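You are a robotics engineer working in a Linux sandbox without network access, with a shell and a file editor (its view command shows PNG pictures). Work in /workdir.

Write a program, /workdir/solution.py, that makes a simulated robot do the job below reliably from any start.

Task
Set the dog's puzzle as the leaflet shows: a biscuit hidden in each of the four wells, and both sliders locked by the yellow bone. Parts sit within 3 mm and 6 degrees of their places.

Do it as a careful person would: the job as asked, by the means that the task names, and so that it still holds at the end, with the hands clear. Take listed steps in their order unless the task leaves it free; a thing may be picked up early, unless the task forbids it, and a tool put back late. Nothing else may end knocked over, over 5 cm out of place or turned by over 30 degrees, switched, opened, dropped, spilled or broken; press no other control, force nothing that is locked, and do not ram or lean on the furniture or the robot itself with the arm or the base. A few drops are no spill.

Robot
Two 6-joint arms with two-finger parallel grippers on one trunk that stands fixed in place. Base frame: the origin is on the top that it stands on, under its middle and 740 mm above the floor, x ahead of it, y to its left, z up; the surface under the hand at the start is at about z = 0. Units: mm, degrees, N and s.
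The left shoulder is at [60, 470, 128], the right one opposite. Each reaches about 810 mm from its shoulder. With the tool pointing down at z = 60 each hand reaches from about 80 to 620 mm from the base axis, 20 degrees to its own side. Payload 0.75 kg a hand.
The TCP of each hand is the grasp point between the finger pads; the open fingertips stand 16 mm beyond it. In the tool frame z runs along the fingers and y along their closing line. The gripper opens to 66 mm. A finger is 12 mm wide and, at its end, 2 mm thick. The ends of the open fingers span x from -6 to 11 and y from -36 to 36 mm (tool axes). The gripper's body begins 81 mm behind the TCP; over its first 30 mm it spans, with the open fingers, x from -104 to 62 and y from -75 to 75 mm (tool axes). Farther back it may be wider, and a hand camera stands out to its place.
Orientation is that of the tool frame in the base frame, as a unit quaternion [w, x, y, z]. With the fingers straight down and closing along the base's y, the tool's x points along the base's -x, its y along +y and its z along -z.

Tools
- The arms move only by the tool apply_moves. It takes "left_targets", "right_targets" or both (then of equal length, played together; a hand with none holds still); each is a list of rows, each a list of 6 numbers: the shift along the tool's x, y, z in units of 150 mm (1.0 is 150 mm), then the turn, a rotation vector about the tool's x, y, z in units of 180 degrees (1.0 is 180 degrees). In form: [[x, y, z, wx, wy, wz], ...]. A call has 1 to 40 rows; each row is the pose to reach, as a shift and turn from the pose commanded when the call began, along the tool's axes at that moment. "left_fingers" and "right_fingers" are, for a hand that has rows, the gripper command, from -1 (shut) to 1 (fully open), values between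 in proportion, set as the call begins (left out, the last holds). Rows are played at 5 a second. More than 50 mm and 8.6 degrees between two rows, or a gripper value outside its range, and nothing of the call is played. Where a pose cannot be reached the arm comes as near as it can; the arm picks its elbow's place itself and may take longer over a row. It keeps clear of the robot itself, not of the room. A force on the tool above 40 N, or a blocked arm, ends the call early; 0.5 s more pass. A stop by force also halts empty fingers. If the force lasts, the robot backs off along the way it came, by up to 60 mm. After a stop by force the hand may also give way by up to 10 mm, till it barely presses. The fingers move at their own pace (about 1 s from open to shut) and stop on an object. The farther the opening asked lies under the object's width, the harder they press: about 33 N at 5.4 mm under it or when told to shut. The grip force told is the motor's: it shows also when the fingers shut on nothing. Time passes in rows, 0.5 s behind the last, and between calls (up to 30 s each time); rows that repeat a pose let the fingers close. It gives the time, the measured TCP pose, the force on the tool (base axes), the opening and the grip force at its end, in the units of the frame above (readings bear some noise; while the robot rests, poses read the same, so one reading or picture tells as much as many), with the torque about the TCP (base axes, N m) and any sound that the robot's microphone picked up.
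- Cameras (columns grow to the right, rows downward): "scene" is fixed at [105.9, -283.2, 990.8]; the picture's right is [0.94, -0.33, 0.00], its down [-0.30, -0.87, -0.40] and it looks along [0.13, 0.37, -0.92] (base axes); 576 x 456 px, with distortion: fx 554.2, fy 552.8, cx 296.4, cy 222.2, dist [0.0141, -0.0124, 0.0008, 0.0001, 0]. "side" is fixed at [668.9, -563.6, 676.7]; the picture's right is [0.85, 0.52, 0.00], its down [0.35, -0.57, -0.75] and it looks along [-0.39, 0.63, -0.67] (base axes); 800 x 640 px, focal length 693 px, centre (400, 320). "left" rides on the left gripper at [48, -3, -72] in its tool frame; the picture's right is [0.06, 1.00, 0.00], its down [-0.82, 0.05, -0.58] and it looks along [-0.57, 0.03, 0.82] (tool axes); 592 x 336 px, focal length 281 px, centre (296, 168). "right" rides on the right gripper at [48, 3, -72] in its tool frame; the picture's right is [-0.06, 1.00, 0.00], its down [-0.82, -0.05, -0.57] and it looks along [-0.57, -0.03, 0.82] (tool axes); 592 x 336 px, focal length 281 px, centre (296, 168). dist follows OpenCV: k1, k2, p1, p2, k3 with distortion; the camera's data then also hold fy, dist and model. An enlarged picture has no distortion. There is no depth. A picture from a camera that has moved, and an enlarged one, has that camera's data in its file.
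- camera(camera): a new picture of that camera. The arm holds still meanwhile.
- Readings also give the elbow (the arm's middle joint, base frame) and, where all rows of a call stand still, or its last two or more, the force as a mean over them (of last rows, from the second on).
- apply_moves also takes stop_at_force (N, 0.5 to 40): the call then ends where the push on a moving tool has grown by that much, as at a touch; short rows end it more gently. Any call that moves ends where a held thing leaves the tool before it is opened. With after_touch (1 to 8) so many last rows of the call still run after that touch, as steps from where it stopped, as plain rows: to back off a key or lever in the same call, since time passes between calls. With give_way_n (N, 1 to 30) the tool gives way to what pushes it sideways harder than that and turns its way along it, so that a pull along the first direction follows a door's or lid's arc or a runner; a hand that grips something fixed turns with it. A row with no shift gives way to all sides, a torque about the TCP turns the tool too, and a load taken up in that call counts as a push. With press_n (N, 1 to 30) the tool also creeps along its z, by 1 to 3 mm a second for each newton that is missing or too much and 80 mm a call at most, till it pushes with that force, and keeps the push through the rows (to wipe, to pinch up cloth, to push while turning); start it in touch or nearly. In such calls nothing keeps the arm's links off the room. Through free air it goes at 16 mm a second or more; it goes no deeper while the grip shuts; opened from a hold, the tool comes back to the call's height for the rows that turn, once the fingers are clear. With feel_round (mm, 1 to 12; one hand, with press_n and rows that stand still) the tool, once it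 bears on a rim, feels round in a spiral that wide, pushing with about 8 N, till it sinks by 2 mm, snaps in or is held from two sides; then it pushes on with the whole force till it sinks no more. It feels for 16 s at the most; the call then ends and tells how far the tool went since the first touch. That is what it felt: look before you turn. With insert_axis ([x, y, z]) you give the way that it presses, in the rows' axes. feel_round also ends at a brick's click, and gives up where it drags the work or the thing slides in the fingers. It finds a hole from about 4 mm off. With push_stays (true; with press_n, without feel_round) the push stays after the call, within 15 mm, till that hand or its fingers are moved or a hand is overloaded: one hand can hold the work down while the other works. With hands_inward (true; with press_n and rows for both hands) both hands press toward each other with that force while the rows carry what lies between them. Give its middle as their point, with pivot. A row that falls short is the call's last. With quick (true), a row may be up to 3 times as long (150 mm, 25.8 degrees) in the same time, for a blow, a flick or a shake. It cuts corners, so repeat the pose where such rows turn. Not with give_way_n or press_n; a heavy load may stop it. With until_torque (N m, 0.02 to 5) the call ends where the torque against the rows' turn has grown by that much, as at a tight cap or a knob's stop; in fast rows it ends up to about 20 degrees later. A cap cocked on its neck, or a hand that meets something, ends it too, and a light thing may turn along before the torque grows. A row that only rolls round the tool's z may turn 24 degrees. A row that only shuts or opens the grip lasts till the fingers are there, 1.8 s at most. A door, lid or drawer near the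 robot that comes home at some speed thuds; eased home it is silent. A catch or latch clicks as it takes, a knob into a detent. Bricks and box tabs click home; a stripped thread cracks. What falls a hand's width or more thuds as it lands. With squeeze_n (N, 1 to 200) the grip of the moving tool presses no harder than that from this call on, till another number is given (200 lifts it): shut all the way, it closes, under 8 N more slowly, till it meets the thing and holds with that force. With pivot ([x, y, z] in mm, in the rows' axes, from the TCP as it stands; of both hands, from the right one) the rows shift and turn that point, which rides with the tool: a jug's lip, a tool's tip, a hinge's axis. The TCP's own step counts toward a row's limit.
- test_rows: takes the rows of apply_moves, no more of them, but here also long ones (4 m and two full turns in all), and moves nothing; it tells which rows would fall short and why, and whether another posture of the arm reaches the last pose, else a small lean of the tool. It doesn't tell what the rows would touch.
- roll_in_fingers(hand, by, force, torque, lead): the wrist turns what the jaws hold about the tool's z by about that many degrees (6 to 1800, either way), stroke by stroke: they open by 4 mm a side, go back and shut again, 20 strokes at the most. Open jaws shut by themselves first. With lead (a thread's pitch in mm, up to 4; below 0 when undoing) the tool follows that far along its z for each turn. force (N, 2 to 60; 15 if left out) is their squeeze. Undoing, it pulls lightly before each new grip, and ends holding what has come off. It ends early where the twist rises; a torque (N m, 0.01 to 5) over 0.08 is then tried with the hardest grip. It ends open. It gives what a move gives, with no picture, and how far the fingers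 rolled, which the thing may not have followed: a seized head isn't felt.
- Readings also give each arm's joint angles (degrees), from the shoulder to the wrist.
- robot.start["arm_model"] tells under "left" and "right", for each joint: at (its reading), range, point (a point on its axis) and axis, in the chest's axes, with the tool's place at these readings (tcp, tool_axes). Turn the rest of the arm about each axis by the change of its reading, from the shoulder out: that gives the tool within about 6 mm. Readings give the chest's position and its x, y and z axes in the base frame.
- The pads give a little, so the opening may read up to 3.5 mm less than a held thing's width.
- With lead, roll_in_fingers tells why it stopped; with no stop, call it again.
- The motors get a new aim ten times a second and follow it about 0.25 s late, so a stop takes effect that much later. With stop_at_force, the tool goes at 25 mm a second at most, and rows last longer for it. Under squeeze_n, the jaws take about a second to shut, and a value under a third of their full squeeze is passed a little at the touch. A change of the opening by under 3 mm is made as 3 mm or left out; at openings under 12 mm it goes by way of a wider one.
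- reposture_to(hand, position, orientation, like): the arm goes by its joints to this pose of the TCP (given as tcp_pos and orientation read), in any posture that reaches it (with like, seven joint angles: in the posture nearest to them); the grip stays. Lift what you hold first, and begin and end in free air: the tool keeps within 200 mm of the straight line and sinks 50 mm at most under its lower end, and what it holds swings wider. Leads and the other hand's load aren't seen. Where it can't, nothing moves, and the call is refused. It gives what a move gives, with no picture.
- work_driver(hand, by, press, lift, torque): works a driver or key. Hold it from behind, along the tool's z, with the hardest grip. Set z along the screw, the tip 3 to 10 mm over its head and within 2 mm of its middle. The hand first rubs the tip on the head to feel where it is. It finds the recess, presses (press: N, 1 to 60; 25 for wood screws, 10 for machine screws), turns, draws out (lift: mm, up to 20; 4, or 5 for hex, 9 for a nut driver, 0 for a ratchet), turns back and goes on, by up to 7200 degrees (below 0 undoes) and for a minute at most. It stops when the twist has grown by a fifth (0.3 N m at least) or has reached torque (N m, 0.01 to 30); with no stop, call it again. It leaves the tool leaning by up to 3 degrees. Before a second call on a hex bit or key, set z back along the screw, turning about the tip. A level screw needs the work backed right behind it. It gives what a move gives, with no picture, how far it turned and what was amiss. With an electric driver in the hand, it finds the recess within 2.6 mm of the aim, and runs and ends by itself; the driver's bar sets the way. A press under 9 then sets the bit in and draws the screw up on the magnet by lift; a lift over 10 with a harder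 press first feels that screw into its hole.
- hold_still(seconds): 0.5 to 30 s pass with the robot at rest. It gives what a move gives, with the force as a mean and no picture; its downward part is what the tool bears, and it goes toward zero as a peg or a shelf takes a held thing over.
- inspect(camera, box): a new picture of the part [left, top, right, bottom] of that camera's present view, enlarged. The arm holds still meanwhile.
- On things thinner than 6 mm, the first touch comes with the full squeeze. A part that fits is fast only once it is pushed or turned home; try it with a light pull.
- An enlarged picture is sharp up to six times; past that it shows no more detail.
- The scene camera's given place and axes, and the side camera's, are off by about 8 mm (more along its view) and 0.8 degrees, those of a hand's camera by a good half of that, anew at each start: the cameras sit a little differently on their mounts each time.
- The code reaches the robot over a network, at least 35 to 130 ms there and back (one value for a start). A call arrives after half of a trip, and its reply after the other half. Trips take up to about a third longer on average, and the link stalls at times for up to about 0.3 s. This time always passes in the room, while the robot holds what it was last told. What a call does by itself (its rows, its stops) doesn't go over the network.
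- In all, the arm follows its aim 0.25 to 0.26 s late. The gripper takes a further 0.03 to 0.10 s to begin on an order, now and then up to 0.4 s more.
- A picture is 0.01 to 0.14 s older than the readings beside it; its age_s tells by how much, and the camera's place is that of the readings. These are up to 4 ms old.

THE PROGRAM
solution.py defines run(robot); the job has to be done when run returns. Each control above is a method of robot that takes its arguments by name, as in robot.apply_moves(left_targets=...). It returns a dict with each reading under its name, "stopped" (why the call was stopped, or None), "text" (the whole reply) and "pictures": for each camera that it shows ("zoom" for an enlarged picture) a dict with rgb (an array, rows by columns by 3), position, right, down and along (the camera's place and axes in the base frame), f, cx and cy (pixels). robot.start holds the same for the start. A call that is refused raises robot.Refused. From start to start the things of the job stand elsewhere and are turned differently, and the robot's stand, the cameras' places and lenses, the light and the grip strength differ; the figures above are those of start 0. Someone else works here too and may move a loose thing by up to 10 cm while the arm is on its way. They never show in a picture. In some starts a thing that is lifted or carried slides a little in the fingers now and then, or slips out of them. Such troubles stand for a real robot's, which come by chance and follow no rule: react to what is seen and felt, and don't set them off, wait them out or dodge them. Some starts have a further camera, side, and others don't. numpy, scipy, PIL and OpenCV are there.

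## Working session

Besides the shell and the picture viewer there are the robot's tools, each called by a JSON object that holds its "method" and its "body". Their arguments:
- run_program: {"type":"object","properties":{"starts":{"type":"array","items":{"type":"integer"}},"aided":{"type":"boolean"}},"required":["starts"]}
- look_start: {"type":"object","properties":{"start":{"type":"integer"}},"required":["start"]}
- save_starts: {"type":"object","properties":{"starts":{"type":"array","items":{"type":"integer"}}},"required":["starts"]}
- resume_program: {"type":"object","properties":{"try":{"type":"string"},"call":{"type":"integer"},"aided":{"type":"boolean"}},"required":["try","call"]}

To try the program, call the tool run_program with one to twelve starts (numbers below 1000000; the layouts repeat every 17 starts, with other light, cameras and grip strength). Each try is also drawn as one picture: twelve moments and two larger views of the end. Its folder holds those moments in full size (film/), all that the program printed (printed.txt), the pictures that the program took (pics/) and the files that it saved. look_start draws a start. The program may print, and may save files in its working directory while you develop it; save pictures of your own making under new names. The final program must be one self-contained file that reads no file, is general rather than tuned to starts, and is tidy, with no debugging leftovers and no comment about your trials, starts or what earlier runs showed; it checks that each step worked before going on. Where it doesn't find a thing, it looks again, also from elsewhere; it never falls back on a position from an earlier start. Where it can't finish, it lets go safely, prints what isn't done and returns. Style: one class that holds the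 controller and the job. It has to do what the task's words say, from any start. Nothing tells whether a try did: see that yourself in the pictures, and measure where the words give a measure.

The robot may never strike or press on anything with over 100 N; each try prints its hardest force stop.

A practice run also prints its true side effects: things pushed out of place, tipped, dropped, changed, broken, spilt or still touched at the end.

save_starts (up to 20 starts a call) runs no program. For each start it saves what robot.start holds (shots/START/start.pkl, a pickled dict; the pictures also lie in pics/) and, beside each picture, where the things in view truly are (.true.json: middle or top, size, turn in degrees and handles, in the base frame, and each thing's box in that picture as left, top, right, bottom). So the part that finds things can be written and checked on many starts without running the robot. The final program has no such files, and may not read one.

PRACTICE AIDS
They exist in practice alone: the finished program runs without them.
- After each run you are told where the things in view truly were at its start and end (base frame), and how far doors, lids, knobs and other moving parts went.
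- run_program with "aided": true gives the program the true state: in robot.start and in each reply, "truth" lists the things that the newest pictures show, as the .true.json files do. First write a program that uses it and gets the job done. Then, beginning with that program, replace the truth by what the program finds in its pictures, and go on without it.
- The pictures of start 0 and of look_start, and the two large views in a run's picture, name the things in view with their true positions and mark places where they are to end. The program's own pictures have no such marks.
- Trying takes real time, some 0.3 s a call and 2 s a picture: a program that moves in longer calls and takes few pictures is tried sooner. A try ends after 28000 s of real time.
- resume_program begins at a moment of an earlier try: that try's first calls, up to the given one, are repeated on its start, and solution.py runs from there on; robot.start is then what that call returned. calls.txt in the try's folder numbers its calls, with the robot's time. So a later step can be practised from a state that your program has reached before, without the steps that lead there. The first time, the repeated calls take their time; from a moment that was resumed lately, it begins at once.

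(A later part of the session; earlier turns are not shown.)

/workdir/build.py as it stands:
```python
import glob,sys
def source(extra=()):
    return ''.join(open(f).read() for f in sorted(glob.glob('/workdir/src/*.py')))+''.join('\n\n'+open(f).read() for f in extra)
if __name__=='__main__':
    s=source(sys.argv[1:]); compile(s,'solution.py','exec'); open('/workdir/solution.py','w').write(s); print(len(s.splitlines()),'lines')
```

```bash
cd /workdir && cat src/e_control.py
```

```text
# ---------------------------------------------------------------- the controller and the job

YAWS = np.arange(24) * 15 * DEG
LEANS = np.array([0, 10, -10, 20, -20, 30]) * DEG
SLANT, ASIDE = 7 * DEG, 4.5
CRUISE, CLEARANCE = 72.0, 20.0
PATIENCE = 10
SWEEP = grid((380, 220, 60), (-300, -130, 130, 300), (0,))


class PuzzleSetter:
    """A step that meets with a setback raises RuntimeError; the hand then lets go and the step begins anew."""

    def __init__(self, robot):
        self.robot = robot
        self.arms = [arm_of(robot.start, side) for side in ('left', 'right')]
        self.cameras = {name: Record(table=table_colour(picture), frame=camera_pose(picture))
                        for name, picture in robot.start['pictures'].items() if name in ('scene', 'side')}
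        self.board = self.leaflet = None
        self.loose, self.places = [], leaflet_places()
        self.setbacks, self.shaken, self.chance = 0, False, np.random.default_rng(0)
        for arm in self.arms:
            arm.table = table_colour(robot.start['pictures'][arm.side])
            self.take_readings(arm, robot.start)
            arm.aim = arm.joints + USUAL_LEAD.mean(0)

    @property
    def placed(self):
        return [place.part for place in self.places if place.part]

    def things(self, but=None):
        """Kind and pose of each part that lies open on the table or the board."""
        return [(part.kind, part.pose) for part in self.loose if part is not but] + \
            [(part.kind, self.board @ part.pose) for part in self.placed if part is not but and part.kind is not BISCUIT]

    def missing(self, kind):
        """How many parts of a kind are not accounted for."""
        known = self.loose + self.placed + [arm.held for arm in self.arms if arm.held]
        return kind.count - sum(part.kind is kind for part in known)

    def undone(self):
        return [place for place in self.places if not done(place)]

    # ------------------------------------------------------------ moving

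    def take_readings(self, arm, reply):
        arm.opening = reply[arm.side + '_width']
        self.locate(arm, pose_of_quaternion(reply[arm.side + '_tcp_pos'], reply[arm.side + '_orientation']))

    def locate(self, arm, read):
        arm.joints = joints_of(arm, read)
        arm.tool = true_tool(arm, arm.joints, arm.errors)

    def send(self, arm, aims, **options):
        """Plays joint aims as rows."""
        steps, before = [], arm.aim
        for aim in aims:
            gap = difference(tool_of(arm, before), tool_of(arm, aim))
            count = 1 + int(max(np.linalg.norm(gap[:3]) / 46, np.linalg.norm(gap[3:]) / (8 * DEG)))
            steps += [before + (aim - before) * (i + 1) / count for i in range(count)]
            before = aim
        for first in range(0, len(steps), 40):
            batch, start = steps[first:first + 40], tool_of(arm, arm.aim)
            rows = [(difference(start, tool_of(arm, aim)) / np.repeat((150, np.pi), 3)).tolist() for aim in batch]
            try:
                reply = self.robot.apply_moves(**{arm.side + '_targets': rows}, **options)
            except self.robot.Refused as refusal:
                raise RuntimeError(f'a move was refused: {refusal}') from refusal
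            self.take_readings(arm, reply)
            arm.aim, arm.parked = batch[-1], False
            if reply['stopped']:
                arm.aim, arm.halted = arm.joints.copy(), True
                raise RuntimeError(f'the {arm.side} hand was stopped: {reply["stopped"]}')

    def restate_aim(self, arm):
        """Commands the arm's pose outright, since a stop leaves in doubt from where the rows count."""
        arm.aim = arm.joints + arm.lead.mean(0)
        tool = tool_of(arm, arm.aim)
        with suppress(self.robot.Refused):
            self.take_readings(arm, self.robot.reposture_to(
                hand=arm.side, position=tool[:3, 3].tolist(), orientation=quaternion_of(tool).tolist(),
                like=np.insert(arm.aim / DEG, 2, 0).tolist()))
        arm.halted = False

    def set_fingers(self, arm, opening, squeeze=200):
        command = float(np.clip(2 * opening / FULL_OPENING - 1, -1, 1))
        self.send(arm, [arm.aim], squeeze_n=squeeze, **{arm.side + '_fingers': command})
        for _ in range(4):
            before = arm.opening
            if abs(before - opening) < 1.5:
                break
            self.send(arm, [arm.aim])
            if abs(arm.opening - before) < 0.3:
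                break

    def follow(self, arm, path, force=None):
        """Takes the joints along a path, aiming ahead of each by what its friction needs; force is for work in touch."""
        path, joints = np.array(path), np.arange(6)
        moving = abs(path - arm.joints).max(0) > LEAST_TURN
        forward, before, aims, push = path[-1] > arm.joints, arm.joints, [], 0
        if force is not None:
            push = force @ jacobian_of(arm, path[-1], tool_of(arm, path[-1])[:3, 3])[:3] / STIFFNESS
            moving |= abs(push) > LEAST_TURN
        for point in path:
            forward = np.where(abs(point - before) > 0.1 * LEAST_TURN, point > before, forward)
            aims.append(np.where(moving, point + arm.lead[forward.astype(int), joints] + push, arm.aim))
            before = point
        self.send(arm, aims + aims[-1:])
        if force is None:
            change = np.clip(arm.aim - arm.joints - arm.lead[forward.astype(int), joints], -DEG, DEG) * moving
            arm.lead += change * np.where(np.array([~forward, forward]), 0.8, 0.3)
            arm.lead[1] = np.maximum(arm.lead[1], arm.lead[0] + 0.5 * (USUAL_LEAD[1] - USUAL_LEAD[0]))

    def glide(self, arm, tool, pace=25.0, force=None):
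        goal = joints_for(arm, tool)
        if stretch(arm, tool) > 0.992 or abs(goal[5] - arm.joints[5]) > np.pi or (abs(goal) > 174 * DEG).any():
            raise RuntimeError(f'the {arm.side} hand cannot reach that far')
        self.follow(arm, course(arm, arm.joints, goal, pace), force)

    def settle(self, arm, tool, flat, height, point=FINGERTIP * Z):
        """Brings a point of the tool to within flat and height of its place, sparing the sticky shoulder if it can."""
        goal = transform(tool, point)
        for _ in range(8):
            here = transform(arm.tool, point)
            miss = np.r_[goal - here, rotation_vector(tool[:3, :3] @ arm.tool[:3, :3].T)]
            if np.hypot(miss[0], miss[1]) < flat and abs(miss[2]) < height and np.linalg.norm(miss[3:]) < 1.5 * DEG:
                return True
            if np.linalg.norm(miss[:3]) > 7 or np.linalg.norm(miss[3:]) > 2.5 * DEG:
                self.glide(arm, tool, 10)
                continue
            weights = np.array([1, 1, 0.6, 40, 40, 60])
            slopes = np.vstack([jacobian_of(arm, arm.joints, here) * weights[:, None], np.diag([3, 120, 15, 8, 5, 3])])
            turn = np.linalg.lstsq(slopes, np.r_[miss * weights, np.zeros(6)], rcond=None)[0]
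            self.follow(arm, [arm.joints + turn / 2, arm.joints + turn])
        return False

    def room(self, tool, opening, ignore=None, load=None):
        """By how much a gripper and its load clear everything but the ignored part, beyond what they need."""
        local = hand_points(opening)
        if load:
            rim = transform(load.grip, turned(((load.kind.radius, 0),), count=8))
            local = np.vstack([local, np.c_[rim, np.full(len(rim), 2)]])
        points = transform(tool, local[:, :3])
        posts = [(0, 0, 50, 60), (0, 0, 36, 400)]
        posts += [(*arm.shoulder[:2], *size) for arm in self.arms for size in ((105, 25), (78, 190))]
        posts += [(*at[:2, 3], radius, at[2, 3] + height) for kind, at in self.things(ignore) for radius, height in kind.posts]
        distance = np.minimum(post_distance(points, np.array(posts)), points[:, 2] + 12 * (local[:, 3] < 4))
        if self.board is not None:
            distance = np.minimum(distance, board_distance(points, self.board))
        if self.leaflet:
            distance = np.minimum(distance, leaflet_distance(points, self.leaflet.pose))
        return (distance - local[:, 3]).min()

    def lowest(self, arm, tool):
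        """The height of the fingertips, or of the foot of their load."""
        points = transform(arm.held.grip, np.vstack(arm.held.kind.solids)) if arm.held else FINGERTIP * Z[None]
        return transform(tool, points)[:, 2].min()

    def rise(self, arm, height):
        """Goes straight up till nothing of the hand or its load is lower than height."""
        lift = height - self.lowest(arm, arm.tool)
        if lift > 8:
            self.glide(arm, drawn_in(arm, raised(arm.tool, lift)), 18)

    def travel(self, arm, tool, pace=36.0):
        """Goes over everything to a pose in free air, by way of the middle of the arm's range if need be."""
        for other in self.arms:
            if other is not arm and not other.parked and arm.parked is not None:
                self.park(other)
        self.rise(arm, CRUISE)
        start, end = arm.joints, joints_for(arm, tool)
        routes = [[]]
        for lift in (25, 50, 80):
            over = [joints_for(arm, drawn_in(arm, raised(frame, lift))) for frame in (arm.tool, tool)]
            routes += [over[1:], over[:1], over]
        for radius, height, share in grid((400, 300), (150, 210), (0.5, 0.2, 0.8)):
            bearing = -(start[0] + share * (end[0] - start[0]))
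            point = np.r_[arm.shoulder[:2] + radius * np.array([np.cos(bearing), np.sin(bearing)]), height]
            middle = joints_for(arm, pointing_down(point, bearing))
            routes.append([np.r_[middle[:5], joints[5]] for joints in (start, end)])
        ends = np.array([arm.tool[:3, 3], tool[:3, 3]])
        at_ends = np.array([self.room(frame, arm.opening, load=arm.held) for frame in (arm.tool, tool)])
        best = None
        for route in routes:
            stops = [start] + route + [end]
            path = [joints for a, b in zip(stops, stops[1:]) for joints in course(arm, a, b, pace)]
            frames = [true_tool(arm, joints, arm.errors) for joints in path]
            rooms = np.array([self.room(frame, arm.opening, load=arm.held) for frame in frames])
            needs = [min(CLEARANCE, *(at_ends + 0.3 * np.linalg.norm(ends - frame[:3, 3], axis=1))) for frame in frames]
            margin = (rooms - needs).min() + 3
            if best is None or margin > best[0] + 2 or margin > 0:
                best = (margin, rooms.min(), path)
            if margin > 0:
                break
        if best[1] < min(0, *at_ends) - 4:
            raise RuntimeError(f'the {arm.side} hand finds no free way')
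        self.follow(arm, best[2])

    def park(self, arm, bearing=8 * DEG):
        bearing *= np.sign(arm.shoulder[1])
        point = arm.shoulder + (200 * np.cos(bearing), 200 * np.sin(bearing), 135)
        arm.parked = None
        self.travel(arm, pointing_down(point, bearing))
        arm.parked = True

    # ------------------------------------------------------------ looking

    def look(self, arm):
        picture = self.robot.camera(camera=arm.side)['pictures'][arm.side]
        self.locate(arm, camera_pose(picture) @ inverse(arm.given_mount))
        view = view_of(picture, arm.table, arm.tool @ arm.mount)
        view.hidden = silhouette(view, arm.tool, [finger_solid(arm.opening, side) for side in (1, -1)])
        return view

    def without(self, view, things):
        """The view with some things, each a pose and its solids, counted as hidden."""
        hidden = view.hidden.copy()
        for frame, solids in things:
            if min(transform(inverse(view.frame) @ frame, solid)[:, 2].max() for solid in solids) > 0:
                hidden |= grown(silhouette(view, frame, solids), 1)
        return Record(**{**vars(view), 'hidden': hidden})

    def on_board(self):
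        return [(self.board @ part.pose, part.kind.solids) for part in self.placed if part.kind is not BISCUIT]

    def singled_out(self, view, kind, frame, but=None):
        """The view without the things that stand before a part at frame or may be mistaken for it."""
        own, hidden = grown(silhouette(view, frame, kind.solids), 1), view.hidden.copy()
        for other, at in self.things(but):
            before = np.linalg.norm(at[:3, 3] - view.frame[:3, 3]) < np.linalg.norm(frame[:3, 3] - view.frame[:3, 3])
            if (before or other is kind) and np.linalg.norm(at[:2, 3] - frame[:2, 3]) < 120:
                shown = grown(silhouette(view, at, other.solids), 3) & colour_mask(view, other)
                hidden |= shown & (own == 0) if other is kind else shown
        view = Record(**{**vars(view), 'hidden': hidden})
        return self.without(view, [(self.board, [BOARD_SOLID])]) if kind is BISCUIT and frame[2, 3] < 4 else view

    def measure_mount(self, arm):
        """Finds how the hand's camera sits, from the outline of the fingers against the table."""
        fits = []
        for bearing in (8, -15, 30):
            self.park(arm, bearing * DEG)
            self.set_fingers(arm, FULL_OPENING)
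            self.send(arm, [arm.aim] * 3)
            picture = self.robot.camera(camera=arm.side)['pictures'][arm.side]
            arm.given_mount = inverse(tool_of(arm, arm.joints)) @ camera_pose(picture)
            fits.append(fit_mount(view_of(picture, arm.table, arm.given_mount), arm.opening))
            if fits[-1].share > 0.85:
                break
        arm.mount = inverse(max(fits, key=lambda fit: fit.share).pose) @ arm.given_mount

    def track_board(self, arm, view, search=True):
        """Updates the board's pose from a hand's view; tells whether the view shows it well enough."""
        load = [(arm.tool @ arm.held.grip, arm.held.kind.solids)] if arm.held else []
        for spread, reaches, least in ((spread_of(2, 0.7, 0.25, 1), (6, 4, 3, 2, 2), 0.8),
                                       (spread_of(8, 1, 0.3, 4), (20, 14, 9, 6, 4, 2, 2), 0.68)):
            fit = fit_board(self.without(view, load + self.on_board()), levelled(self.board), spread, reaches)
            if fit.share > least and fit.count > 50:
                break
        else:
            fit = search and find_board(self.without(view, load), self.board[:3, 3], 120, spread_of(30, 1, 0.3, 8))
            if not fit or fit.share < 0.68 or fit.count < 120:
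                return False
        self.board = fit.pose
        return True

    def notice(self, view, sureness):
        """Updates the list of loose parts from a view; gives those that it shows."""
        fixed = [(self.board, [BOARD_SOLID])] + self.on_board()
        view = self.without(view, fixed + ([(self.leaflet.pose, [LEAFLET_SOLID])] if self.leaflet else []))
        bare = ((view.saturation < 0.14) & (robot_pixels(view) == 0)).astype(np.uint8)
        shown = []
        for kind in KINDS:
            known = [part for part in self.loose if part.kind is kind]
            for fit in find_parts(view, kind, sureness):
                part = next((part for part in known if np.linalg.norm((part.pose - fit.pose)[:2, 3]) < 22), None)
                if part is None:
                    part = Part(kind, fit.pose)
                    self.loose.append(part)
                part.pose = fit.pose
                shown.append(part)
            for part in known:
                if part not in shown and sample(bare, project(view, part.pose, turned(((7, 8),), count=6))).all():
                    self.forget(part)
            mine = sorted((part for part in self.loose if part.kind is kind), key=shown.__contains__)
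            for part in mine[:max(0, -self.missing(kind))]:
                self.forget(part)
        return shown

    def forget(self, part):
        self.loose = [other for other in self.loose if other is not part]

    def fixed_view(self, name):
        camera = self.cameras[name]
        return view_of(self.robot.camera(camera=name)['pictures'][name], camera.table, camera.frame)

    def survey(self, register=False):
        """Looks over the table with the arms parked; register sets the fixed cameras by the board as the hands saw it."""
        for arm in self.arms:
            if not arm.parked:
                self.park(arm)
        for name in sorted(self.cameras, reverse=True):
            camera, view = self.cameras[name], self.fixed_view(name)
            fit = find_board(view, np.array([280.0, 0.0]), 400, spread_of(30, 15, 1, 5))
            if fit and fit.count > 250:
                gap = difference(fit.pose, self.board) if register else np.full(6, np.inf)
                if np.hypot(gap[0], gap[1]) > 50 or abs(gap[5]) > 4 * DEG:
                    self.board = levelled(fit.pose)
                view.frame = camera.frame = levelled(self.board) @ inverse(fit.pose) @ view.frame
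            leaflet = find_leaflet(view)
            if leaflet.score > (0.9 * self.leaflet.score if self.leaflet else 0.65):
                self.leaflet = leaflet
            if self.board is not None:
                self.notice(view, 4)

    def viewpoint(self, arm, point, roll, distance, lean):
        """A free tool pose that brings a point into the clear part of the hand camera's view, or as near as may be."""
        bearing = np.arctan2(*(point - arm.shoulder)[1::-1])
        tool = pointing_down(point, bearing + roll, lean)
        tool = tool @ pose(-np.array([15, 0, distance]))
        for _ in range(40):
            if within_reach(arm, tool, joints_for(arm, tool)) and stretch(arm, tool) < 0.93 and \
                    self.room(tool, FULL_OPENING) > 25:
                return tool
            tool[:3, 3] += 10 * unit(arm.shoulder + (250, 0, 80) - tool[:3, 3])
        return None

    def views_of(self, point, rolls=(0,)):
        """Yields a hand and its view of a point, from each of these sides that a hand gets to."""
        for roll in rolls:
            tools = [(arm, self.viewpoint(arm, point, roll * DEG, 125, 0)) for arm in self.arms]
            tools = [(arm, tool) for arm, tool in tools if tool is not None]
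            if tools:
                arm, tool = min(tools, key=lambda entry: np.linalg.norm(entry[1][:2, 3] - point[:2]) + 40 * entry[0].parked)
                self.travel(arm, tool)
                self.set_fingers(arm, FULL_OPENING)
                yield arm, self.look(arm)

    def unexplained(self, view, kind):
        """The view without the leaflet and the known parts of a kind."""
        things = [(at, other.solids) for other, at in self.things() if other is kind]
        return self.without(view, things + ([(self.leaflet.pose, [LEAFLET_SOLID])] if self.leaflet else []))

    def search(self, kind):
        """Looks with the hands for the missing parts of a kind: on the board, where their colour shows, all round."""
        points = [transform(self.board, (x, y, BOARD_TOP)) for x, y in grid((-50, 50), (CHANNEL_Y, 45))]
        points += [place for name in self.cameras
                   for _, place in blobs(self.unexplained(self.fixed_view(name), kind), kind, FLOOR / 2)]
        points += list(SWEEP)
        for index, point in enumerate(points):
            if any(np.linalg.norm(point[:2] - other[:2]) < 40 for other in points[:index]):
                continue
            for arm, view in self.views_of(point, (0, 50)):
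                on_board = self.track_board(arm, view, search=False)
                self.notice(view, 1.0)
                for place in self.undone():
                    if on_board and place.kind is kind is BISCUIT and not place.part and self.missing(kind):
                        at = self.sighted(view, place, place.rest)
                        place.part = None if at is None else Part(kind, at)
                fit = self.missing(kind) and find_stray(self.unexplained(view, kind), kind, self.board)
                if fit:
                    self.loose.append(Part(kind, fit.pose))
                if not self.missing(kind):
                    return
        raise LookupError(f'a {kind.name} is not to be found')

    def search_board(self):
        for point in SWEEP:
            for _, view in self.views_of(point):
                fit = find_board(view, point, 160, spread_of(30, 15, 4, 8))
                if fit and fit.share > 0.8 and fit.count > 150:
                    self.board = levelled(fit.pose)
                    return
        raise LookupError('the board is not to be found')

    def calibrate(self):
        """Finds the errors in both arms' readings by looking at the board from several sides."""
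        sightings, start = [], self.board
        for arm in self.arms:
            for roll, distance, lean in ((-70, 125, 5), (0, 170, 18), (70, 125, 5), (0, 110, -5), (-30, 150, 25)):
                if sum(other is arm for other, _, _ in sightings) >= 3:
                    break
                tool = self.viewpoint(arm, transform(self.board, BOARD_TOP * Z), roll * DEG, distance, lean * DEG)
                if tool is None:
                    continue
                self.travel(arm, tool)
                fit = find_board(self.look(arm), self.board[:3, 3], 130, spread_of(30, 15, 4, 8))
                if fit and fit.share > 0.8 and fit.count > 150:
                    fit.pose = inverse(arm.tool) @ fit.pose
                    sightings.append((arm, arm.joints, fit))
                    errors, self.board = calibrated(self.arms, sightings, start)
                    for each, own in zip(self.arms, errors):
                        each.errors = own
                        self.locate(each, tool_of(each, each.joints))
        if not all(any(other is arm for other, _, _ in sightings) for arm in self.arms):
            self.board = None
            raise RuntimeError('a hand did not get to see the board')

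    def prepare(self):
        for arm in self.arms:
            self.measure_mount(arm)
        self.survey()
        if self.board is None:
            self.search_board()
        self.calibrate()
        self.survey(register=True)
```

```bash
cd /workdir && sed -n 1,260p src/f_job.py
```

```text
    # ------------------------------------------------------------ planning

    def strain(self, arm, tool, opening, ignore=None):
        """How awkward a pose is to work in and to come down to; infinite where it can't be done."""
        above, joints = raised(tool, 40), joints_for(arm, tool)
        if not (within_reach(arm, tool, joints) and within_reach(arm, above, joints_for(arm, above))):
            return np.inf
        room = self.room(tool, opening, ignore)
        if room < 0:
            return np.inf
        return ((max(0, stretch(arm, tool) - 0.8) / 0.06) ** 2 + (max(0, abs(joints[5]) - 120 * DEG) / (20 * DEG)) ** 2
                + (joints[3] / (40 * DEG)) ** 2 + (max(0, 8 - room) / 4) ** 2)

    def strains(self, arm, kind, frames, gap, ignore=None):
        """The strain of handling a part at all these poses, for each yaw and lean; setbacks shuffle the choice."""
        table = np.full((len(YAWS), len(LEANS)), np.inf)
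        for i, j in np.ndindex(table.shape):
            if thickness(kind, YAWS[i]):
                opening, grip = np.clip(thickness(kind, YAWS[i]) + gap, 0, FULL_OPENING), grip_pose(kind, YAWS[i], LEANS[j])
                table[i, j] = max(self.strain(arm, frame @ grip, opening, ignore) for frame in frames)
        return table + (LEANS / (22 * DEG)) ** 2 + self.setbacks * self.chance.random(table.shape)

    def plan(self, kind, places):
        """The easiest way to get a loose part to one of the places: straight, or first to a spot between the arms."""
        parts = [part for part in self.loose if part.kind is kind]
        parts = [part for part in parts if not standing(part)] or parts
        picks = [(arm, part, self.strains(arm, kind, [part.pose], 22, part)) for arm in self.arms for part in parts]
        puts = [(arm, place, self.strains(arm, kind, [self.board @ place.entry], 8)) for arm in self.arms for place in places]
        options = [paired(arm, part, pick, place, put) for arm, part, pick in picks
                   for other, place, put in puts if other is arm]
        best = min(options, key=lambda option: option.cost)
        if best.cost > 13:
            arm, part, pick = min(picks, key=lambda entry: entry[2].min())
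            other, _, put = min(puts, key=lambda entry: entry[2].min())
            for spot in self.spots([arm, other], kind, part):
                relay = paired(arm, part, pick, None, self.strains(arm, kind, [spot], 16, part))
                relay.spot = spot
                relay.cost += put.min() + self.strains(other, kind, [spot], 22, part).min() + 8
                best = min(best, relay, key=lambda option: option.cost)
        if best.cost == np.inf:
            for part in parts:
                self.forget(part)
            raise RuntimeError(f'neither hand can bring a {kind.name} to its place')
        return best

    def plan_touch(self, kind, frames, ignore, cost=0):
        """The hand, and its pose in a part's frame, for working with shut fingers where it would hold the part."""
        tables = [self.strains(arm, kind, [self.board @ frame for frame in frames], -FULL_OPENING, ignore)
                  + 3 * arm.parked + cost for arm in self.arms]
        k, i, j = np.unravel_index(np.argmin(tables), np.shape(tables))
        if tables[k][i, j] == np.inf:
            raise RuntimeError(f'neither hand gets at the {kind.name}')
        return self.arms[k], grip_pose(kind, YAWS[i], LEANS[j])

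    def spots(self, arms, kind, ignore=None):
        """Free spots on the table that these arms reach with most ease."""
        points = grid(np.arange(130, 480, 20), np.arange(-300, 301, 20), (0,))
        posts = [(0, 0, 90, 100)] + [(*part.pose[:2, 3], part.kind.radius, 100) for part in self.loose if part is not ignore]
        room = np.minimum(post_distance(points, np.array(posts)), board_distance(points, self.board))
        if self.leaflet:
            room = np.minimum(room, leaflet_distance(points, self.leaflet.pose) - 40)
        room -= kind.radius
        far = np.max([np.linalg.norm(points[:, :2] - arm.shoulder[:2], axis=1) for arm in arms], axis=0)
        cost = np.where(room > 12, abs(far - 380) - 1.5 * np.minimum(room, 35), np.inf)
        return [pose(points[i]) for i in np.argsort(cost)[:9:3] if cost[i] < np.inf]

    def best_turn(self, arm, frame, period):
        """Of the turns about z by whole periods, the one at which the load is easiest to hold at frame."""
        turns = [pose(turn=Z * yaw) for yaw in np.arange(0, 359 * DEG, period or YAWS[1])]
        costs = [self.strain(arm, frame @ turn @ inverse(arm.held.grip), arm.held.span + 8) for turn in turns]
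        if min(costs) == np.inf:
            raise RuntimeError(f'the {arm.side} hand cannot put the {arm.held.kind.name} there as it holds it')
        return turns[np.argmin(costs)]

    def lookout(self, arm, tool, point, ahead=18.0):
        """The tool, turned the same, drawn back till a point stands in the clear middle of its camera's view."""
        for depth in range(90, 200, 10):
            frame = drawn_in(arm, pose(point - transform(tool, (-ahead, 0, depth))) @ tool)
            if self.lowest(arm, frame) > CRUISE and self.room(frame, FULL_OPENING, load=arm.held) > CLEARANCE:
                break
        return frame

    def lookout_past_load(self, arm, goal):
        """A lookout near the goal from which the load leaves enough of the board in sight."""
        def edges_in_sight(tool):
            view = Record(**{**vars(arm.held.view), 'frame': tool @ arm.mount})
            return min((sample(view.hidden, project(view, self.board, BOARD_EDGES[:, :3]), 1) == 0).sum(), 260)

        tool, point = self.holding(arm, goal), transform(self.board, goal[:3, 3])
        tools = [self.lookout(arm, tool, point, ahead) for ahead in (10, 35, 60, 85)]
        return max(tools, key=lambda tool: edges_in_sight(tool) * within_reach(arm, tool, joints_for(arm, tool)))

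    # ------------------------------------------------------------ taking hold

    def refit(self, view, part, reach):
        """Fits a loose part once more, from close by."""
        kind, start, spread = part.kind, part.pose, spread_of(6, 6, 6, 6)
        if standing(part):
            start, spread = levelled(part.pose), spread_of(10, 0.8, 0.3, 10 if kind.period else 0.1)
        fit = fit_part(self.singled_out(view, kind, part.pose, part), kind, start, spread, reach, self.board)
        if not convincing(fit, 0.6):
            self.forget(part)
            raise RuntimeError(f'the {kind.name} is no longer where it was')
        part.pose = fit.pose

    def pick(self, plan):
        arm, part, kind = plan.arm, plan.part, plan.part.kind
        grip, planned, span = grip_pose(kind, plan.yaw, plan.lean), part.pose, thickness(kind, plan.yaw)
        self.set_fingers(arm, FULL_OPENING)
        self.travel(arm, self.lookout(arm, planned @ grip, transform(planned, Z * kind.height / 2)))
        view = self.look(arm)
        if not standing(part):
            self.track_board(arm, view, search=False)
            self.refit(view, part, 7)
        elif part not in self.notice(view, 1.0):
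            self.forget(part)
            raise RuntimeError(f'the {kind.name} is not where it was')
        turn = heading(inverse(planned) @ part.pose)
        part.pose = part.pose @ pose(turn=-Z * (kind.period * round(turn / kind.period) if kind.period else turn))
        if np.linalg.norm(difference(planned, part.pose)[3:]) > 15 * DEG or \
                self.strain(arm, part.pose @ grip, min(span + 16, FULL_OPENING), part) == np.inf:
            raise RuntimeError(f'the {kind.name} needs another grip')
        self.travel(arm, raised(part.pose @ grip, kind.height + 12 - kind.tips), 16)
        self.refit(self.look(arm), part, 5)
        self.set_fingers(arm, min(span + 22, FULL_OPENING))
        self.settle(arm, raised(part.pose @ grip, kind.height + 12 - kind.tips), 3, 6)
        self.glide(arm, part.pose @ grip, 7)
        self.refit(self.look(arm), part, 3)
        self.settle(arm, part.pose @ grip, 1.2, 1.3)
        self.set_fingers(arm, 0, kind.squeeze)
        if not span - 6 < arm.opening < span + 3:
            raise RuntimeError(f'the fingers missed the {kind.name}')
        view = self.look(arm)
        self.refit(view, part, 3)
        self.forget(part)
        view.hidden = grown(robot_pixels(self.without(view, [(part.pose, kind.solids)])), 3)
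        arm.held = Record(kind=kind, grip=inverse(arm.tool) @ part.pose, span=arm.opening, view=view)

    def check_grip(self, arm, view):
        """Sees how the part now sits in the fingers."""
        held, frame = arm.held, arm.tool @ arm.held.grip
        if arm.opening < held.span - 6:
            raise RuntimeError(f'the {held.kind.name} has slipped out')
        if held.kind is BISCUIT:
            fit = fit_biscuit(view, self.board, [frame], spread_of(0.15, 0.15, 0.2, 0.01), (2, 2))
            if fit.share < 0.7:
                starts = [arm.tool @ pose(shift) @ held.grip for shift in grid(range(-6, 7, 2), (0,), range(-2, 9, 2))]
                fit = fit_biscuit(view, self.board, starts, spread_of(0.7, 0.7, 3, 0.01), (4, 2, 2))
                if fit.share < 0.85:
                    return
        else:
            view, turn = self.singled_out(view, held.kind, frame), 1 if held.kind.period else 0.01
            fit = fit_part(view, held.kind, frame, spread_of(0.5, 0.5, 0.7, 0.7 * turn), 1, self.board)
            if fit.share < 0.7:
                fit = fit_part(view, held.kind, frame, spread_of(4, 4, 8, 8 * turn), 7, self.board)
            if not convincing(fit, 0.7):
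                raise RuntimeError(f'the {held.kind.name} has shifted in the fingers')
        held.grip = inverse(arm.tool) @ fit.pose

    def check_load(self, arm):
        """Looks at the load and the board; gives the load's pose in the board's frame."""
        view = self.look(arm)
        self.check_grip(arm, view)
        self.track_board(arm, view, search=False)
        return inverse(self.board) @ arm.tool @ arm.held.grip

    # ------------------------------------------------------------ putting down

    def holding(self, arm, frame):
        """The tool's pose that has its load at a pose in the board's frame."""
        return self.board @ frame @ inverse(arm.held.grip)

    def load_on_board(self, arm):
        return inverse(self.board) @ arm.tool @ arm.held.grip

    def let_go(self, arm, gap):
        held, arm.held = arm.held, None
        self.set_fingers(arm, min(held.span + gap, FULL_OPENING), held.kind.squeeze)

    def set_down(self, arm, spot):
        """Stands the load on the table."""
        spot = spot @ self.best_turn(arm, spot, 0)
        self.travel(arm, raised(spot, CRUISE) @ inverse(arm.held.grip), 28)
        with suppress(RuntimeError):
            self.check_grip(arm, self.look(arm))
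        self.glide(arm, raised(spot, 12) @ inverse(arm.held.grip), 12)
        self.glide(arm, spot @ inverse(arm.held.grip), 4, -2 * Z)
        self.loose.append(Part(arm.held.kind, levelled(arm.tool @ arm.held.grip)))
        self.let_go(arm, 16)

    def carry(self, arm, entry):
        """Brings the load to where the hand sees the board past it; gives the load's goal in the board's frame."""
        for _ in range(3):
            goal = entry @ self.best_turn(arm, self.board @ entry, arm.held.kind.period)
            planned = self.holding(arm, goal)
            self.travel(arm, self.lookout_past_load(arm, goal), 28)
            view = self.look(arm)
            self.check_grip(arm, view)
            if not self.track_board(arm, view):
                raise RuntimeError('the board is out of sight')
            change = difference(planned, self.holding(arm, goal))
            if np.linalg.norm(change[:3]) < 12 and np.linalg.norm(change[3:]) < 6 * DEG:
                return goal
        raise RuntimeError('the board or the load keeps shifting')

    def align(self, arm, frame, flat, height):
        """Brings the load to a pose in the air over the board, by sight."""
        self.travel(arm, self.holding(arm, raised(frame, 8)), 14)
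        for attempt in range(4):
            self.settle(arm, self.holding(arm, frame), flat if attempt else 3, height, arm.held.grip[:3, 3])
            miss = difference(self.check_load(arm), frame)
            if np.hypot(miss[0], miss[1]) < 1.3 * flat and abs(miss[2]) < 1.3 * height and np.linalg.norm(miss[3:]) < 2 * DEG:
                return

    def lower_biscuit(self, arm, goal):
        """Lets a biscuit as far into its well as the fingers can follow."""
        self.align(arm, raised(goal, 4), 1.0, 3)
        while self.room(self.holding(arm, raised(goal, -1)), arm.held.span + 7) > -0.7 and goal[2, 3] > WELL_FLOOR + 2:
            goal = raised(goal, -1)
        self.glide(arm, self.holding(arm, goal), 4)
        for _ in range(3):
            self.settle(arm, self.holding(arm, goal), 1.0, 1.5, arm.held.grip[:3, 3])
            if np.linalg.norm((self.check_load(arm) - goal)[:2, 3]) < 1.3:
                break
        self.trace(arm, goal, 'release', None)

    def insert(self, arm, goal):
        """Sets the load into its recess: lower edge first, slid against the wall, then laid flat."""
        kind = arm.held.kind
        ways = {SLIDER.name: [Y, -Y], ROUND_COVER.name: [rotation(Z * yaw) @ X for yaw in YAWS[::3]]}.get(
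            kind.name, list(grid((1, -1), (1, -1), (0,))))
        rim = (RAIL_TOP if kind is SLIDER or kind is BONE else BOARD_TOP) - FLOOR

        def slanted(way, shift, height, share=1.0):
            frame = pose(turn=np.cross(Z, unit(way)) * SLANT * share) @ goal
            frame[:3, 3] = goal[:3, 3] + way * shift + Z * height
            return frame

        def ease(way):
            tool = self.holding(arm, slanted(way, -ASIDE, rim + 8))
            joints = joints_for(arm, tool)
            return (not within_reach(arm, tool, joints)) + stretch(arm, tool) + 0.05 * tilt(tool @ pose(turn=X * np.pi))

        way = min(ways, key=ease)
        self.align(arm, slanted(way, -ASIDE, rim + 8), 1.0, 3)
        stages = [(-ASIDE, 6.5, 1), (2.5, 5.5, 1), (2.0, 3, 1), (1.0, 0, 0)]
        if kind is BONE:
            stages = [(-ASIDE, 11.5, 1), (np.array([2.5, -ASIDE, 0]), 10.5, 1), (np.array([1.5, -ASIDE, 0]), 6.5, 1)] + stages[1:]
        for shift, height, share in stages:
            self.glide(arm, self.holding(arm, slanted(way, shift, height, share)), 4, -3 * Z)
            self.trace(arm, goal, 'stage', way)
        at = self.check_load(arm)
        self.trace(arm, goal, 'seen', way)
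        return abs(at[2, 3] - FLOOR) < 3.5 and tilt(at) < 4 * DEG

    def trace(self, arm, goal, tag, way):
        pass

    def sighted(self, view, place, frame):
```

```bash
cd /workdir && sed -n 261,490p src/f_job.py
```

```text
        """The pose, in the board's frame, of a part that lies flat at about frame; None if the view shows none."""
        kind = place.kind
        view = self.singled_out(view, kind, self.board @ frame, place.part)
        if kind is BISCUIT:
            fit = fit_biscuit_in_well(view, self.board, frame)
            self.trace2(kind, frame, fit, inverse(self.board) @ fit.pose)
            return inverse(self.board) @ fit.pose if fit.share > 0.72 and fit.count >= 10 else None
        spread, starts = spread_of(0.7, 0.3, 0.3, 1 if kind.period else 0.1), [frame]
        if kind is SLIDER:
            spread[0], starts = 3.7, [blend(place.entry, place.rest, step / 11) for step in range(-1, 12)]
        fit = max((fit_part(view, kind, self.board @ start, spread, 2.5, self.board) for start in starts),
                  key=lambda fit: (fit.hug + fit.share) * min(fit.count, 30))
        at, miss = inverse(self.board) @ fit.pose, difference(self.board @ frame, fit.pose)
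        self.trace2(kind, frame, fit, at)
        sunk = fit.afloat < 12 or kind is SLIDER and abs(at[0, 3]) > 5
        shown = max(fit.hug, fit.share) > 0.65 and fit.count >= 20
        return at if shown and sunk and abs(miss[1]) < 2.2 and abs(miss[2]) < 1.5 else None

    def trace2(self, kind, frame, fit, at):
        pass

    def inspect(self, arm, place, frame):
        """Makes sure that a part lies in the board at about frame, looking from other sides if need be."""
        place.part = Part(place.kind, frame)
        self.rise(arm, CRUISE)
        self.set_fingers(arm, FULL_OPENING)
        point = transform(self.board, frame[:3, 3] + Z * place.kind.height / 2)
        self.travel(arm, self.lookout(arm, arm.tool, point), 20)
        for arm, view in chain([(arm, self.look(arm))], self.views_of(point, (0, 60))):
            at = self.sighted(view, place, frame) if self.track_board(arm, view) else None
            if at is not None:
                place.part.pose = at
                return
        place.part = None
        raise RuntimeError(f'the {place.name} does not lie in its place')

    def centre(self, place):
        """Draws a biscuit toward the middle of its well with the tips of the shut fingers."""
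        frame, way = place.part.pose, (place.rest - place.part.pose)[:3, 3]
        arm, grip = self.plan_touch(BISCUIT, [raised(place.rest, BISCUIT.height - BISCUIT.tips)], None)
        tool = self.board @ place.rest @ grip
        corner = np.array([2.7 + 5 * np.clip(-8 * tool[2, 0], -1, 1), 0, FINGERTIP])

        def touching(height):
            point = transform(self.board, frame[:3, 3] - 0.7 * way + Z * (BISCUIT.height + height))
            return pose(point - transform(tool, corner)) @ tool

        self.approach_board(arm, touching(0))
        self.travel(arm, touching(24), 14)
        self.settle(arm, touching(22), 2, 4)
        self.glide(arm, touching(4), 6)
        self.settle(arm, touching(4), 1.5, 2)
        self.glide(arm, touching(-1), 3, -2 * Z)
        lead = arm.lead.copy()
        self.settle(arm, pose(self.board[:3, :3] @ way - 0.7 * Z) @ arm.tool, 0.8, 2.5)
        arm.lead = lead
        self.glide(arm, raised(arm.tool, 22), 6)
        self.inspect(arm, place, place.rest)

    def approach_board(self, arm, tool):
        """Takes a fresh look at the board from over a pose of the tool, then shuts the fingers."""
        self.set_fingers(arm, FULL_OPENING)
        self.travel(arm, self.lookout(arm, tool, transform(tool, FINGERTIP * Z)))
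        if not self.track_board(arm, self.look(arm)):
            raise RuntimeError('the board is out of sight')
        self.set_fingers(arm, 0)

    def push(self, place):
        """Pushes a slider along the channel to its end, by its knob, with shut fingers."""
        slider, way = place.part, np.sign(place.rest[0, 3])
        start, end = (pose((x, CHANNEL_Y, FLOOR)) for x in (slider.pose[0, 3] - 27 * way, place.rest[0, 3] - 15 * way))
        arm, grip = self.plan_touch(SLIDER, [start, end], slider, 2 * np.sin(2 * YAWS[:, None]) ** 2)
        self.approach_board(arm, self.board @ start @ grip)
        self.travel(arm, self.board @ raised(start, 26) @ grip, 14)
        self.settle(arm, self.board @ raised(start, 24) @ grip, 2, 4)
        self.glide(arm, self.board @ start @ grip, 7)
        self.settle(arm, self.board @ start @ grip, 2.5, 2.5)
        for share in (0.45, 1):
            before, stop = self.board, blend(start, end, share)
            self.glide(arm, self.board @ stop @ grip, 6)
            self.track_board(arm, self.look(arm), search=False)
            if np.linalg.norm(difference(before, self.board)[:2]) > 6:
                break
        else:
            self.settle(arm, self.board @ end @ grip, 1.8, 4)
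        self.glide(arm, pose(self.board[:3, :3] @ (-5 * way, 0, 12)) @ arm.tool, 7)
        self.inspect(arm, place, place.rest)
        if not done(place):
            raise RuntimeError(f'the {place.name} has stopped short')

    def bring(self, places):
        """Takes a loose part to one of some places of its kind, or at least nearer."""
        kind = places[0].kind
        plan = self.plan(kind, places)
        arm, place = plan.arm, plan.place
        self.pick(plan)
        if place is None:
            self.set_down(arm, plan.spot)
            return
        goal = self.carry(arm, place.entry)
        if kind is BISCUIT:
            self.lower_biscuit(arm, goal)
        else:
            for _ in range(3):
                if self.insert(arm, goal):
                    break
                self.rise(arm, RAIL_TOP + 15)
            else:
                raise RuntimeError(f'the {kind.name} does not go in')
        self.let_go(arm, 7 if kind is BISCUIT else 12)
        self.inspect(arm, place, place.rest if kind is BISCUIT else place.entry)

    # ------------------------------------------------------------ the job

    def take_step(self, place):
        kind = place.kind
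        if place.part:
            place.nudges += 1
            if kind is SLIDER:
                self.push(place)
            else:
                self.centre(place)
        elif self.missing(kind):
            self.survey()
            if self.missing(kind):
                self.search(kind)
        else:
            self.bring([other for other in self.undone() if other.kind is BISCUIT and not other.part] or [place])

    def review(self):
        """Looks once more at the parts that can be lifted out; one that no view shows in its place is not done."""
        doubtful = [place for place in self.places if place.kind not in (BISCUIT, SLIDER)]
        while doubtful:
            place = doubtful[0]
            for arm, view in self.views_of(transform(self.board, place.rest[:3, 3]), (0, 60, -60)):
                if self.track_board(arm, view):
                    doubtful = [other for other in doubtful if self.sighted(view, other, other.rest) is None]
                if place not in doubtful:
                    break
            else:
                place.part = None
                raise RuntimeError(f'the {place.name} does not lie in its place')

    def free_hands(self):
        """After a setback: stands any load on the table, opens the fingers and lifts them clear."""
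        for arm in self.arms:
            if arm.held:
                self.set_fingers(arm, 0, arm.held.kind.squeeze)
                arm.held = arm.held if arm.opening > arm.held.span - 6 else None
            if not arm.held and not arm.parked:
                self.set_fingers(arm, min(arm.opening + 8, FULL_OPENING))
            self.rise(arm, CRUISE)
            if arm.halted:
                self.restate_aim(arm)
            if arm.held:
                spots = self.spots([arm], arm.held.kind)
                self.set_down(arm, spots[self.setbacks % len(spots)])
                self.rise(arm, CRUISE)

    def attempt(self, step, *arguments):
        """Runs a step from free hands; tells whether it went through."""
        try:
            if self.shaken:
                self.free_hands()
            self.shaken = False
            step(*arguments)
        except Exception as setback:
            print(f'Setback: {setback}')
            self.setbacks += PATIENCE // 2 if isinstance(setback, LookupError) else 1
            self.shaken = True
        return not self.shaken

    def run(self):
        while self.setbacks < PATIENCE and not self.attempt(self.prepare):
            pass
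        most = 0
        while self.setbacks < PATIENCE:
            undone = self.undone()
            if len(self.places) - len(undone) > most:
                most, self.setbacks = len(self.places) - len(undone), 0
            if undone:
                self.attempt(self.take_step, undone[0])
            elif self.attempt(self.review):
                break
        for arm in self.arms * 3:
            if not arm.parked:
                self.attempt(self.park, arm)
        undone = ', '.join(place.name for place in self.undone())
        print(f'Not done: {undone}.' if undone else 'The puzzle is set.')


def done(place):
    """Whether a place has its part; a biscuit that won't be drawn to the middle of its well is left as it lies."""
    if place.part is None:
        return False
    if place.kind is SLIDER:
        return abs(place.part.pose[0, 3]) > SLIDER_X - 1
    return place.kind is not BISCUIT or place.nudges >= 5 or np.linalg.norm((place.part.pose - place.rest)[:2, 3]) < 2


def convincing(fit, share):
    """Whether a part's fit lies on enough edges, or else covers the part's colour closely."""
    return fit.share >= share and max(fit.match, fit.hug) > 0.7 or fit.share > 0.35 and fit.match > 0.86


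def standing(part):
    """Whether a loose part stands upright on the table."""
    return tilt(part.pose) < 4 * DEG and part.pose[2, 3] < 12


def grip_pose(kind, yaw, lean):
    """The tool's pose in the frame of a part that it takes."""
    return pointing_down(Z * kind.hold, yaw, lean) @ pose((-1.7, 0, kind.hold - kind.tips - FINGERTIP))


def paired(arm, part, pick, place, put):
    """The best grip for taking a part and putting it down, turned in any way that suits the place."""
    shifts = range(0, len(YAWS), round(part.kind.period / YAWS[1]) if place and part.kind.period else 1)
    costs = np.array([pick + np.roll(put, -shift, axis=0) for shift in shifts])
    _, i, j = np.unravel_index(costs.argmin(), costs.shape)
    return Record(arm=arm, part=part, place=place, yaw=YAWS[i], lean=LEANS[j], cost=costs.min())


def run(robot):
    PuzzleSetter(robot).run()
```

```bash
cd /workdir && cp -r src src_v4 && python3 build.py dev/debug.py && cat dev/summ.py dev/t_well.py dev/t_hue2.py dev/lib.py dev/ov.py
```

```text
1796 lines
import sys,glob,re
for d in sorted(glob.glob(f'/workdir/runs/{sys.argv[1]}_start*'),key=lambda d:int(d.split('start')[-1])):
    if len(sys.argv)>2 and d.split('start')[-1] not in sys.argv[2:]: continue
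    L=open(d+'/trace.txt').read().splitlines(); print('==',d.split('/')[-1],L[-1])
    for l in L:
        keep=any(k in l for k in ('SETBACK','STOPPED','FINAL','RELAY','NOTE'))
        if 'grip change' in l:
            v=[float(x) for x in re.search(r'\[(.*)\]',l).group(1).split()]
            keep=max(map(abs,v[:3]))>1.8 or max(map(abs,v[3:]))>3
        if 'PLAN' in l: cur=l.split('PLAN')[1][:28]
        if keep: print(l[:260],'<'+cur+'>' if 'FINAL' not in l and 'cur' in dir() else '')
from ov import *
import re
rows=[]
for run in sorted(glob.glob('/workdir/runs/016_*'))+sorted(glob.glob('/workdir/runs/015_*')):
    run=run.split('/')[-1]; L,m=load(run)
    lines=open(f'/workdir/runs/{run}/trace.txt').read().splitlines()
    cs=[int(l.split()[0]) for l in lines if 'INSPECT bis' in l]
    first=[c for c in sorted(L) if c<28]
    for c in first+cs:
        l=L[c]; v,im=view_at(l)
        b=fit_board(v,levelled(l['board']),spread_of(30,15,4,8) if c<28 else spread_of(8,1,.3,4),(22,20,14,9,6,4,2,2))
        if b.share<.85: continue
        b=b.pose
        for w in WELLS:
            full=any(np.hypot(*(p[:2,3]-w))<6 for n,p in l['placed'])
            f=fit_biscuit_in_well(v,b,pose((*w,9))); at=inverse(b)@f.pose
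            pts=turned(((9,15.3),(6,15.3),(3,15.3)),count=10); ok=in_sight(v,b,transform(at,pts)); px=project(v,f.pose,pts)[ok]
            if len(px): px=px[sample(grown(v.hidden,3),px,1)==0]
            if len(px)<5 or f.count<8: continue
            rows.append([full,f.share,f.count,np.hypot(*(at[:2,3]-w)),*[np.median(sample(a,px)) for a in (v.hue,v.saturation,v.value)],len(px),int(run.split('start')[1]),c])
rows=np.array(rows); np.save('well.npy',rows)
for k,n in ((1,'full'),(0,'empty')):
    r=rows[rows[:,0]==k]; print(n,len(r)); print(np.percentile(r[:,1:8],[0,2,10,50,90,98,100],axis=0))
from ov import *
import re
ims=[]; rows=[]
for run in sorted(glob.glob('/workdir/runs/016_*'))+sorted(glob.glob('/workdir/runs/015_*')):
    run=run.split('/')[-1]; L,m=load(run)
    cs=[int(l.split()[0]) for l in open(f'/workdir/runs/{run}/trace.txt') if 'INSPECT bis' in l]
    c=cs[2]; l=L[c]; v,im=view_at(l); b=l['board']
    free=lambda px: px[sample(grown(v.hidden,4),px,1)==0]
    def stat(pts):
        pts=pts[in_sight(v,b,pts+Z*.3)]
        if not len(pts): return [np.nan]*3
        px=free(project(v,b,pts))
        return [np.median(sample(a,px)) for a in (v.hue,v.saturation,v.value)] if len(px)>2 else [np.nan]*3
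    bis=np.vstack([transform(p,turned(((7,15.3),(3,15.3)),count=8)) for n,p in l['placed']])
    rail=grid((-70,-60,-50,50,60,70),(-68,-12),(42,)); floor=grid((-25,-10,0,10,25),(-50,-40,-30),(29,))
    print(run[-7:],l['side'][0],'bis',np.round(stat(bis),2),'rail',np.round(stat(rail),2),'floor',np.round(stat(floor),2))
    if len(ims)<8 and run[-1] in '2468':
        h=np.clip((v.hue-15)/30,0,1)*255; h=cv2.applyColorMap(h.astype(np.uint8),cv2.COLORMAP_JET)[...,::-1]*(v.saturation>0.3)[...,None]
        ims+=[im,h.astype(np.uint8)]
sheet(ims,2,scale=0.8)
import sys,pickle,glob,json,time
sys.path.insert(0,'/workdir')
import build
open('/workdir/dev/built.py','w').write(build.source())
from built import *
from PIL import Image
np.set_printoptions(precision=2,suppress=True,linewidth=200,sign=' ',floatmode='fixed')
def dots(im,pix,col=(255,0,0),r=14):
    for p in pix:
        if abs(p).max()<3000: cv2.circle(im,(int(p[0]*16),int(p[1]*16)),r,col,-1,cv2.LINE_AA,4)
    return im
def sheet(ims,cols=3,out='/workdir/pics/m.png',scale=1):
    h=max(i.shape[0] for i in ims); w=max(i.shape[1] for i in ims)
    W=Image.new('RGB',(w*cols,h*((len(ims)+cols-1)//cols)))
    for j,i in enumerate(ims): W.paste(Image.fromarray(i),((j%cols)*w,(j//cols)*h))
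    if scale!=1: W=W.resize((int(W.width*scale),int(W.height*scale)),Image.LANCZOS)
    W.save(out)
def show(d): return np.r_[d[:3],d[3:]/DEG]
def truth(i):
    T={}
    for f in glob.glob(f'/workdir/shots/{i}/pics/*.true.json'):
        for t in json.load(open(f))['things']: T[t['name'],tuple(t['centre'])]=t
    return list(T.values())
from lib import *
KIND={k.name:k for k in KINDS}
def load(run):
    d=f'/workdir/runs/{run}'; L=pickle.load(open(d+'/looks.pkl','rb'))
    files=sorted(glob.glob(d+'/pics/*_left.png')+glob.glob(d+'/pics/*_right.png'))
    out={}
    calls=[l.split() for l in open(d+'/calls.txt')]
    allp=sorted(f for f in glob.glob(d+'/pics/*.png') if not f.split('/')[-1].startswith('000'))
    cams=[int(c[0]) for c in calls if c[-1]=='camera']
    m=dict(zip(cams,allp))
    for l in L:
        l['file']=m[l['call']]; out[l['call']]=l
    return out,m
def pic_of(f):
    j=json.load(open(f[:-4]+'.json')); j['rgb']=np.array(Image.open(f).convert('RGB')); return j
def view_at(l):
    j=pic_of(l['file']); v=view_of(j,l['table'],l['frame']); v.hidden=silhouette(v,l['tool'],[finger_solid(l['opening'],s) for s in (1,-1)]); return v,j['rgb']
def draw(l):
    v,im=view_at(l); im=im.copy()
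    if l['board'] is not None: dots(im,project(v,l['board'],BOARD_EDGES[in_sight(v,l['board'],BOARD_EDGES[:,:3]),:3]),(255,0,255),10)
    things=[(n,p,(0,255,255)) for n,p in l['loose']]+[(n,l['board']@p,(0,0,0)) for n,p in l['placed']]
    if l['held']: things.append((l['held'][0],l['tool']@l['held'][1],(255,255,255)))
    for n,p,c in things:
        if transform(inverse(v.frame),p[:3,3])[2]>30: dots(im,solid_outline(v,p,KIND[n].solids)[1],c,11)
    cv2.putText(im,str(l['call']),(5,20),0,0.6,(255,0,0),2)
    return im
if __name__=='__main__':
    ims=[]
    for a in sys.argv[1:]:
        if 'start' in a: L,m=load(a)
        else: ims.append(draw(L[int(a)]))
    sheet(ims,3,scale=0.85 if len(ims)>2 else 1)
```

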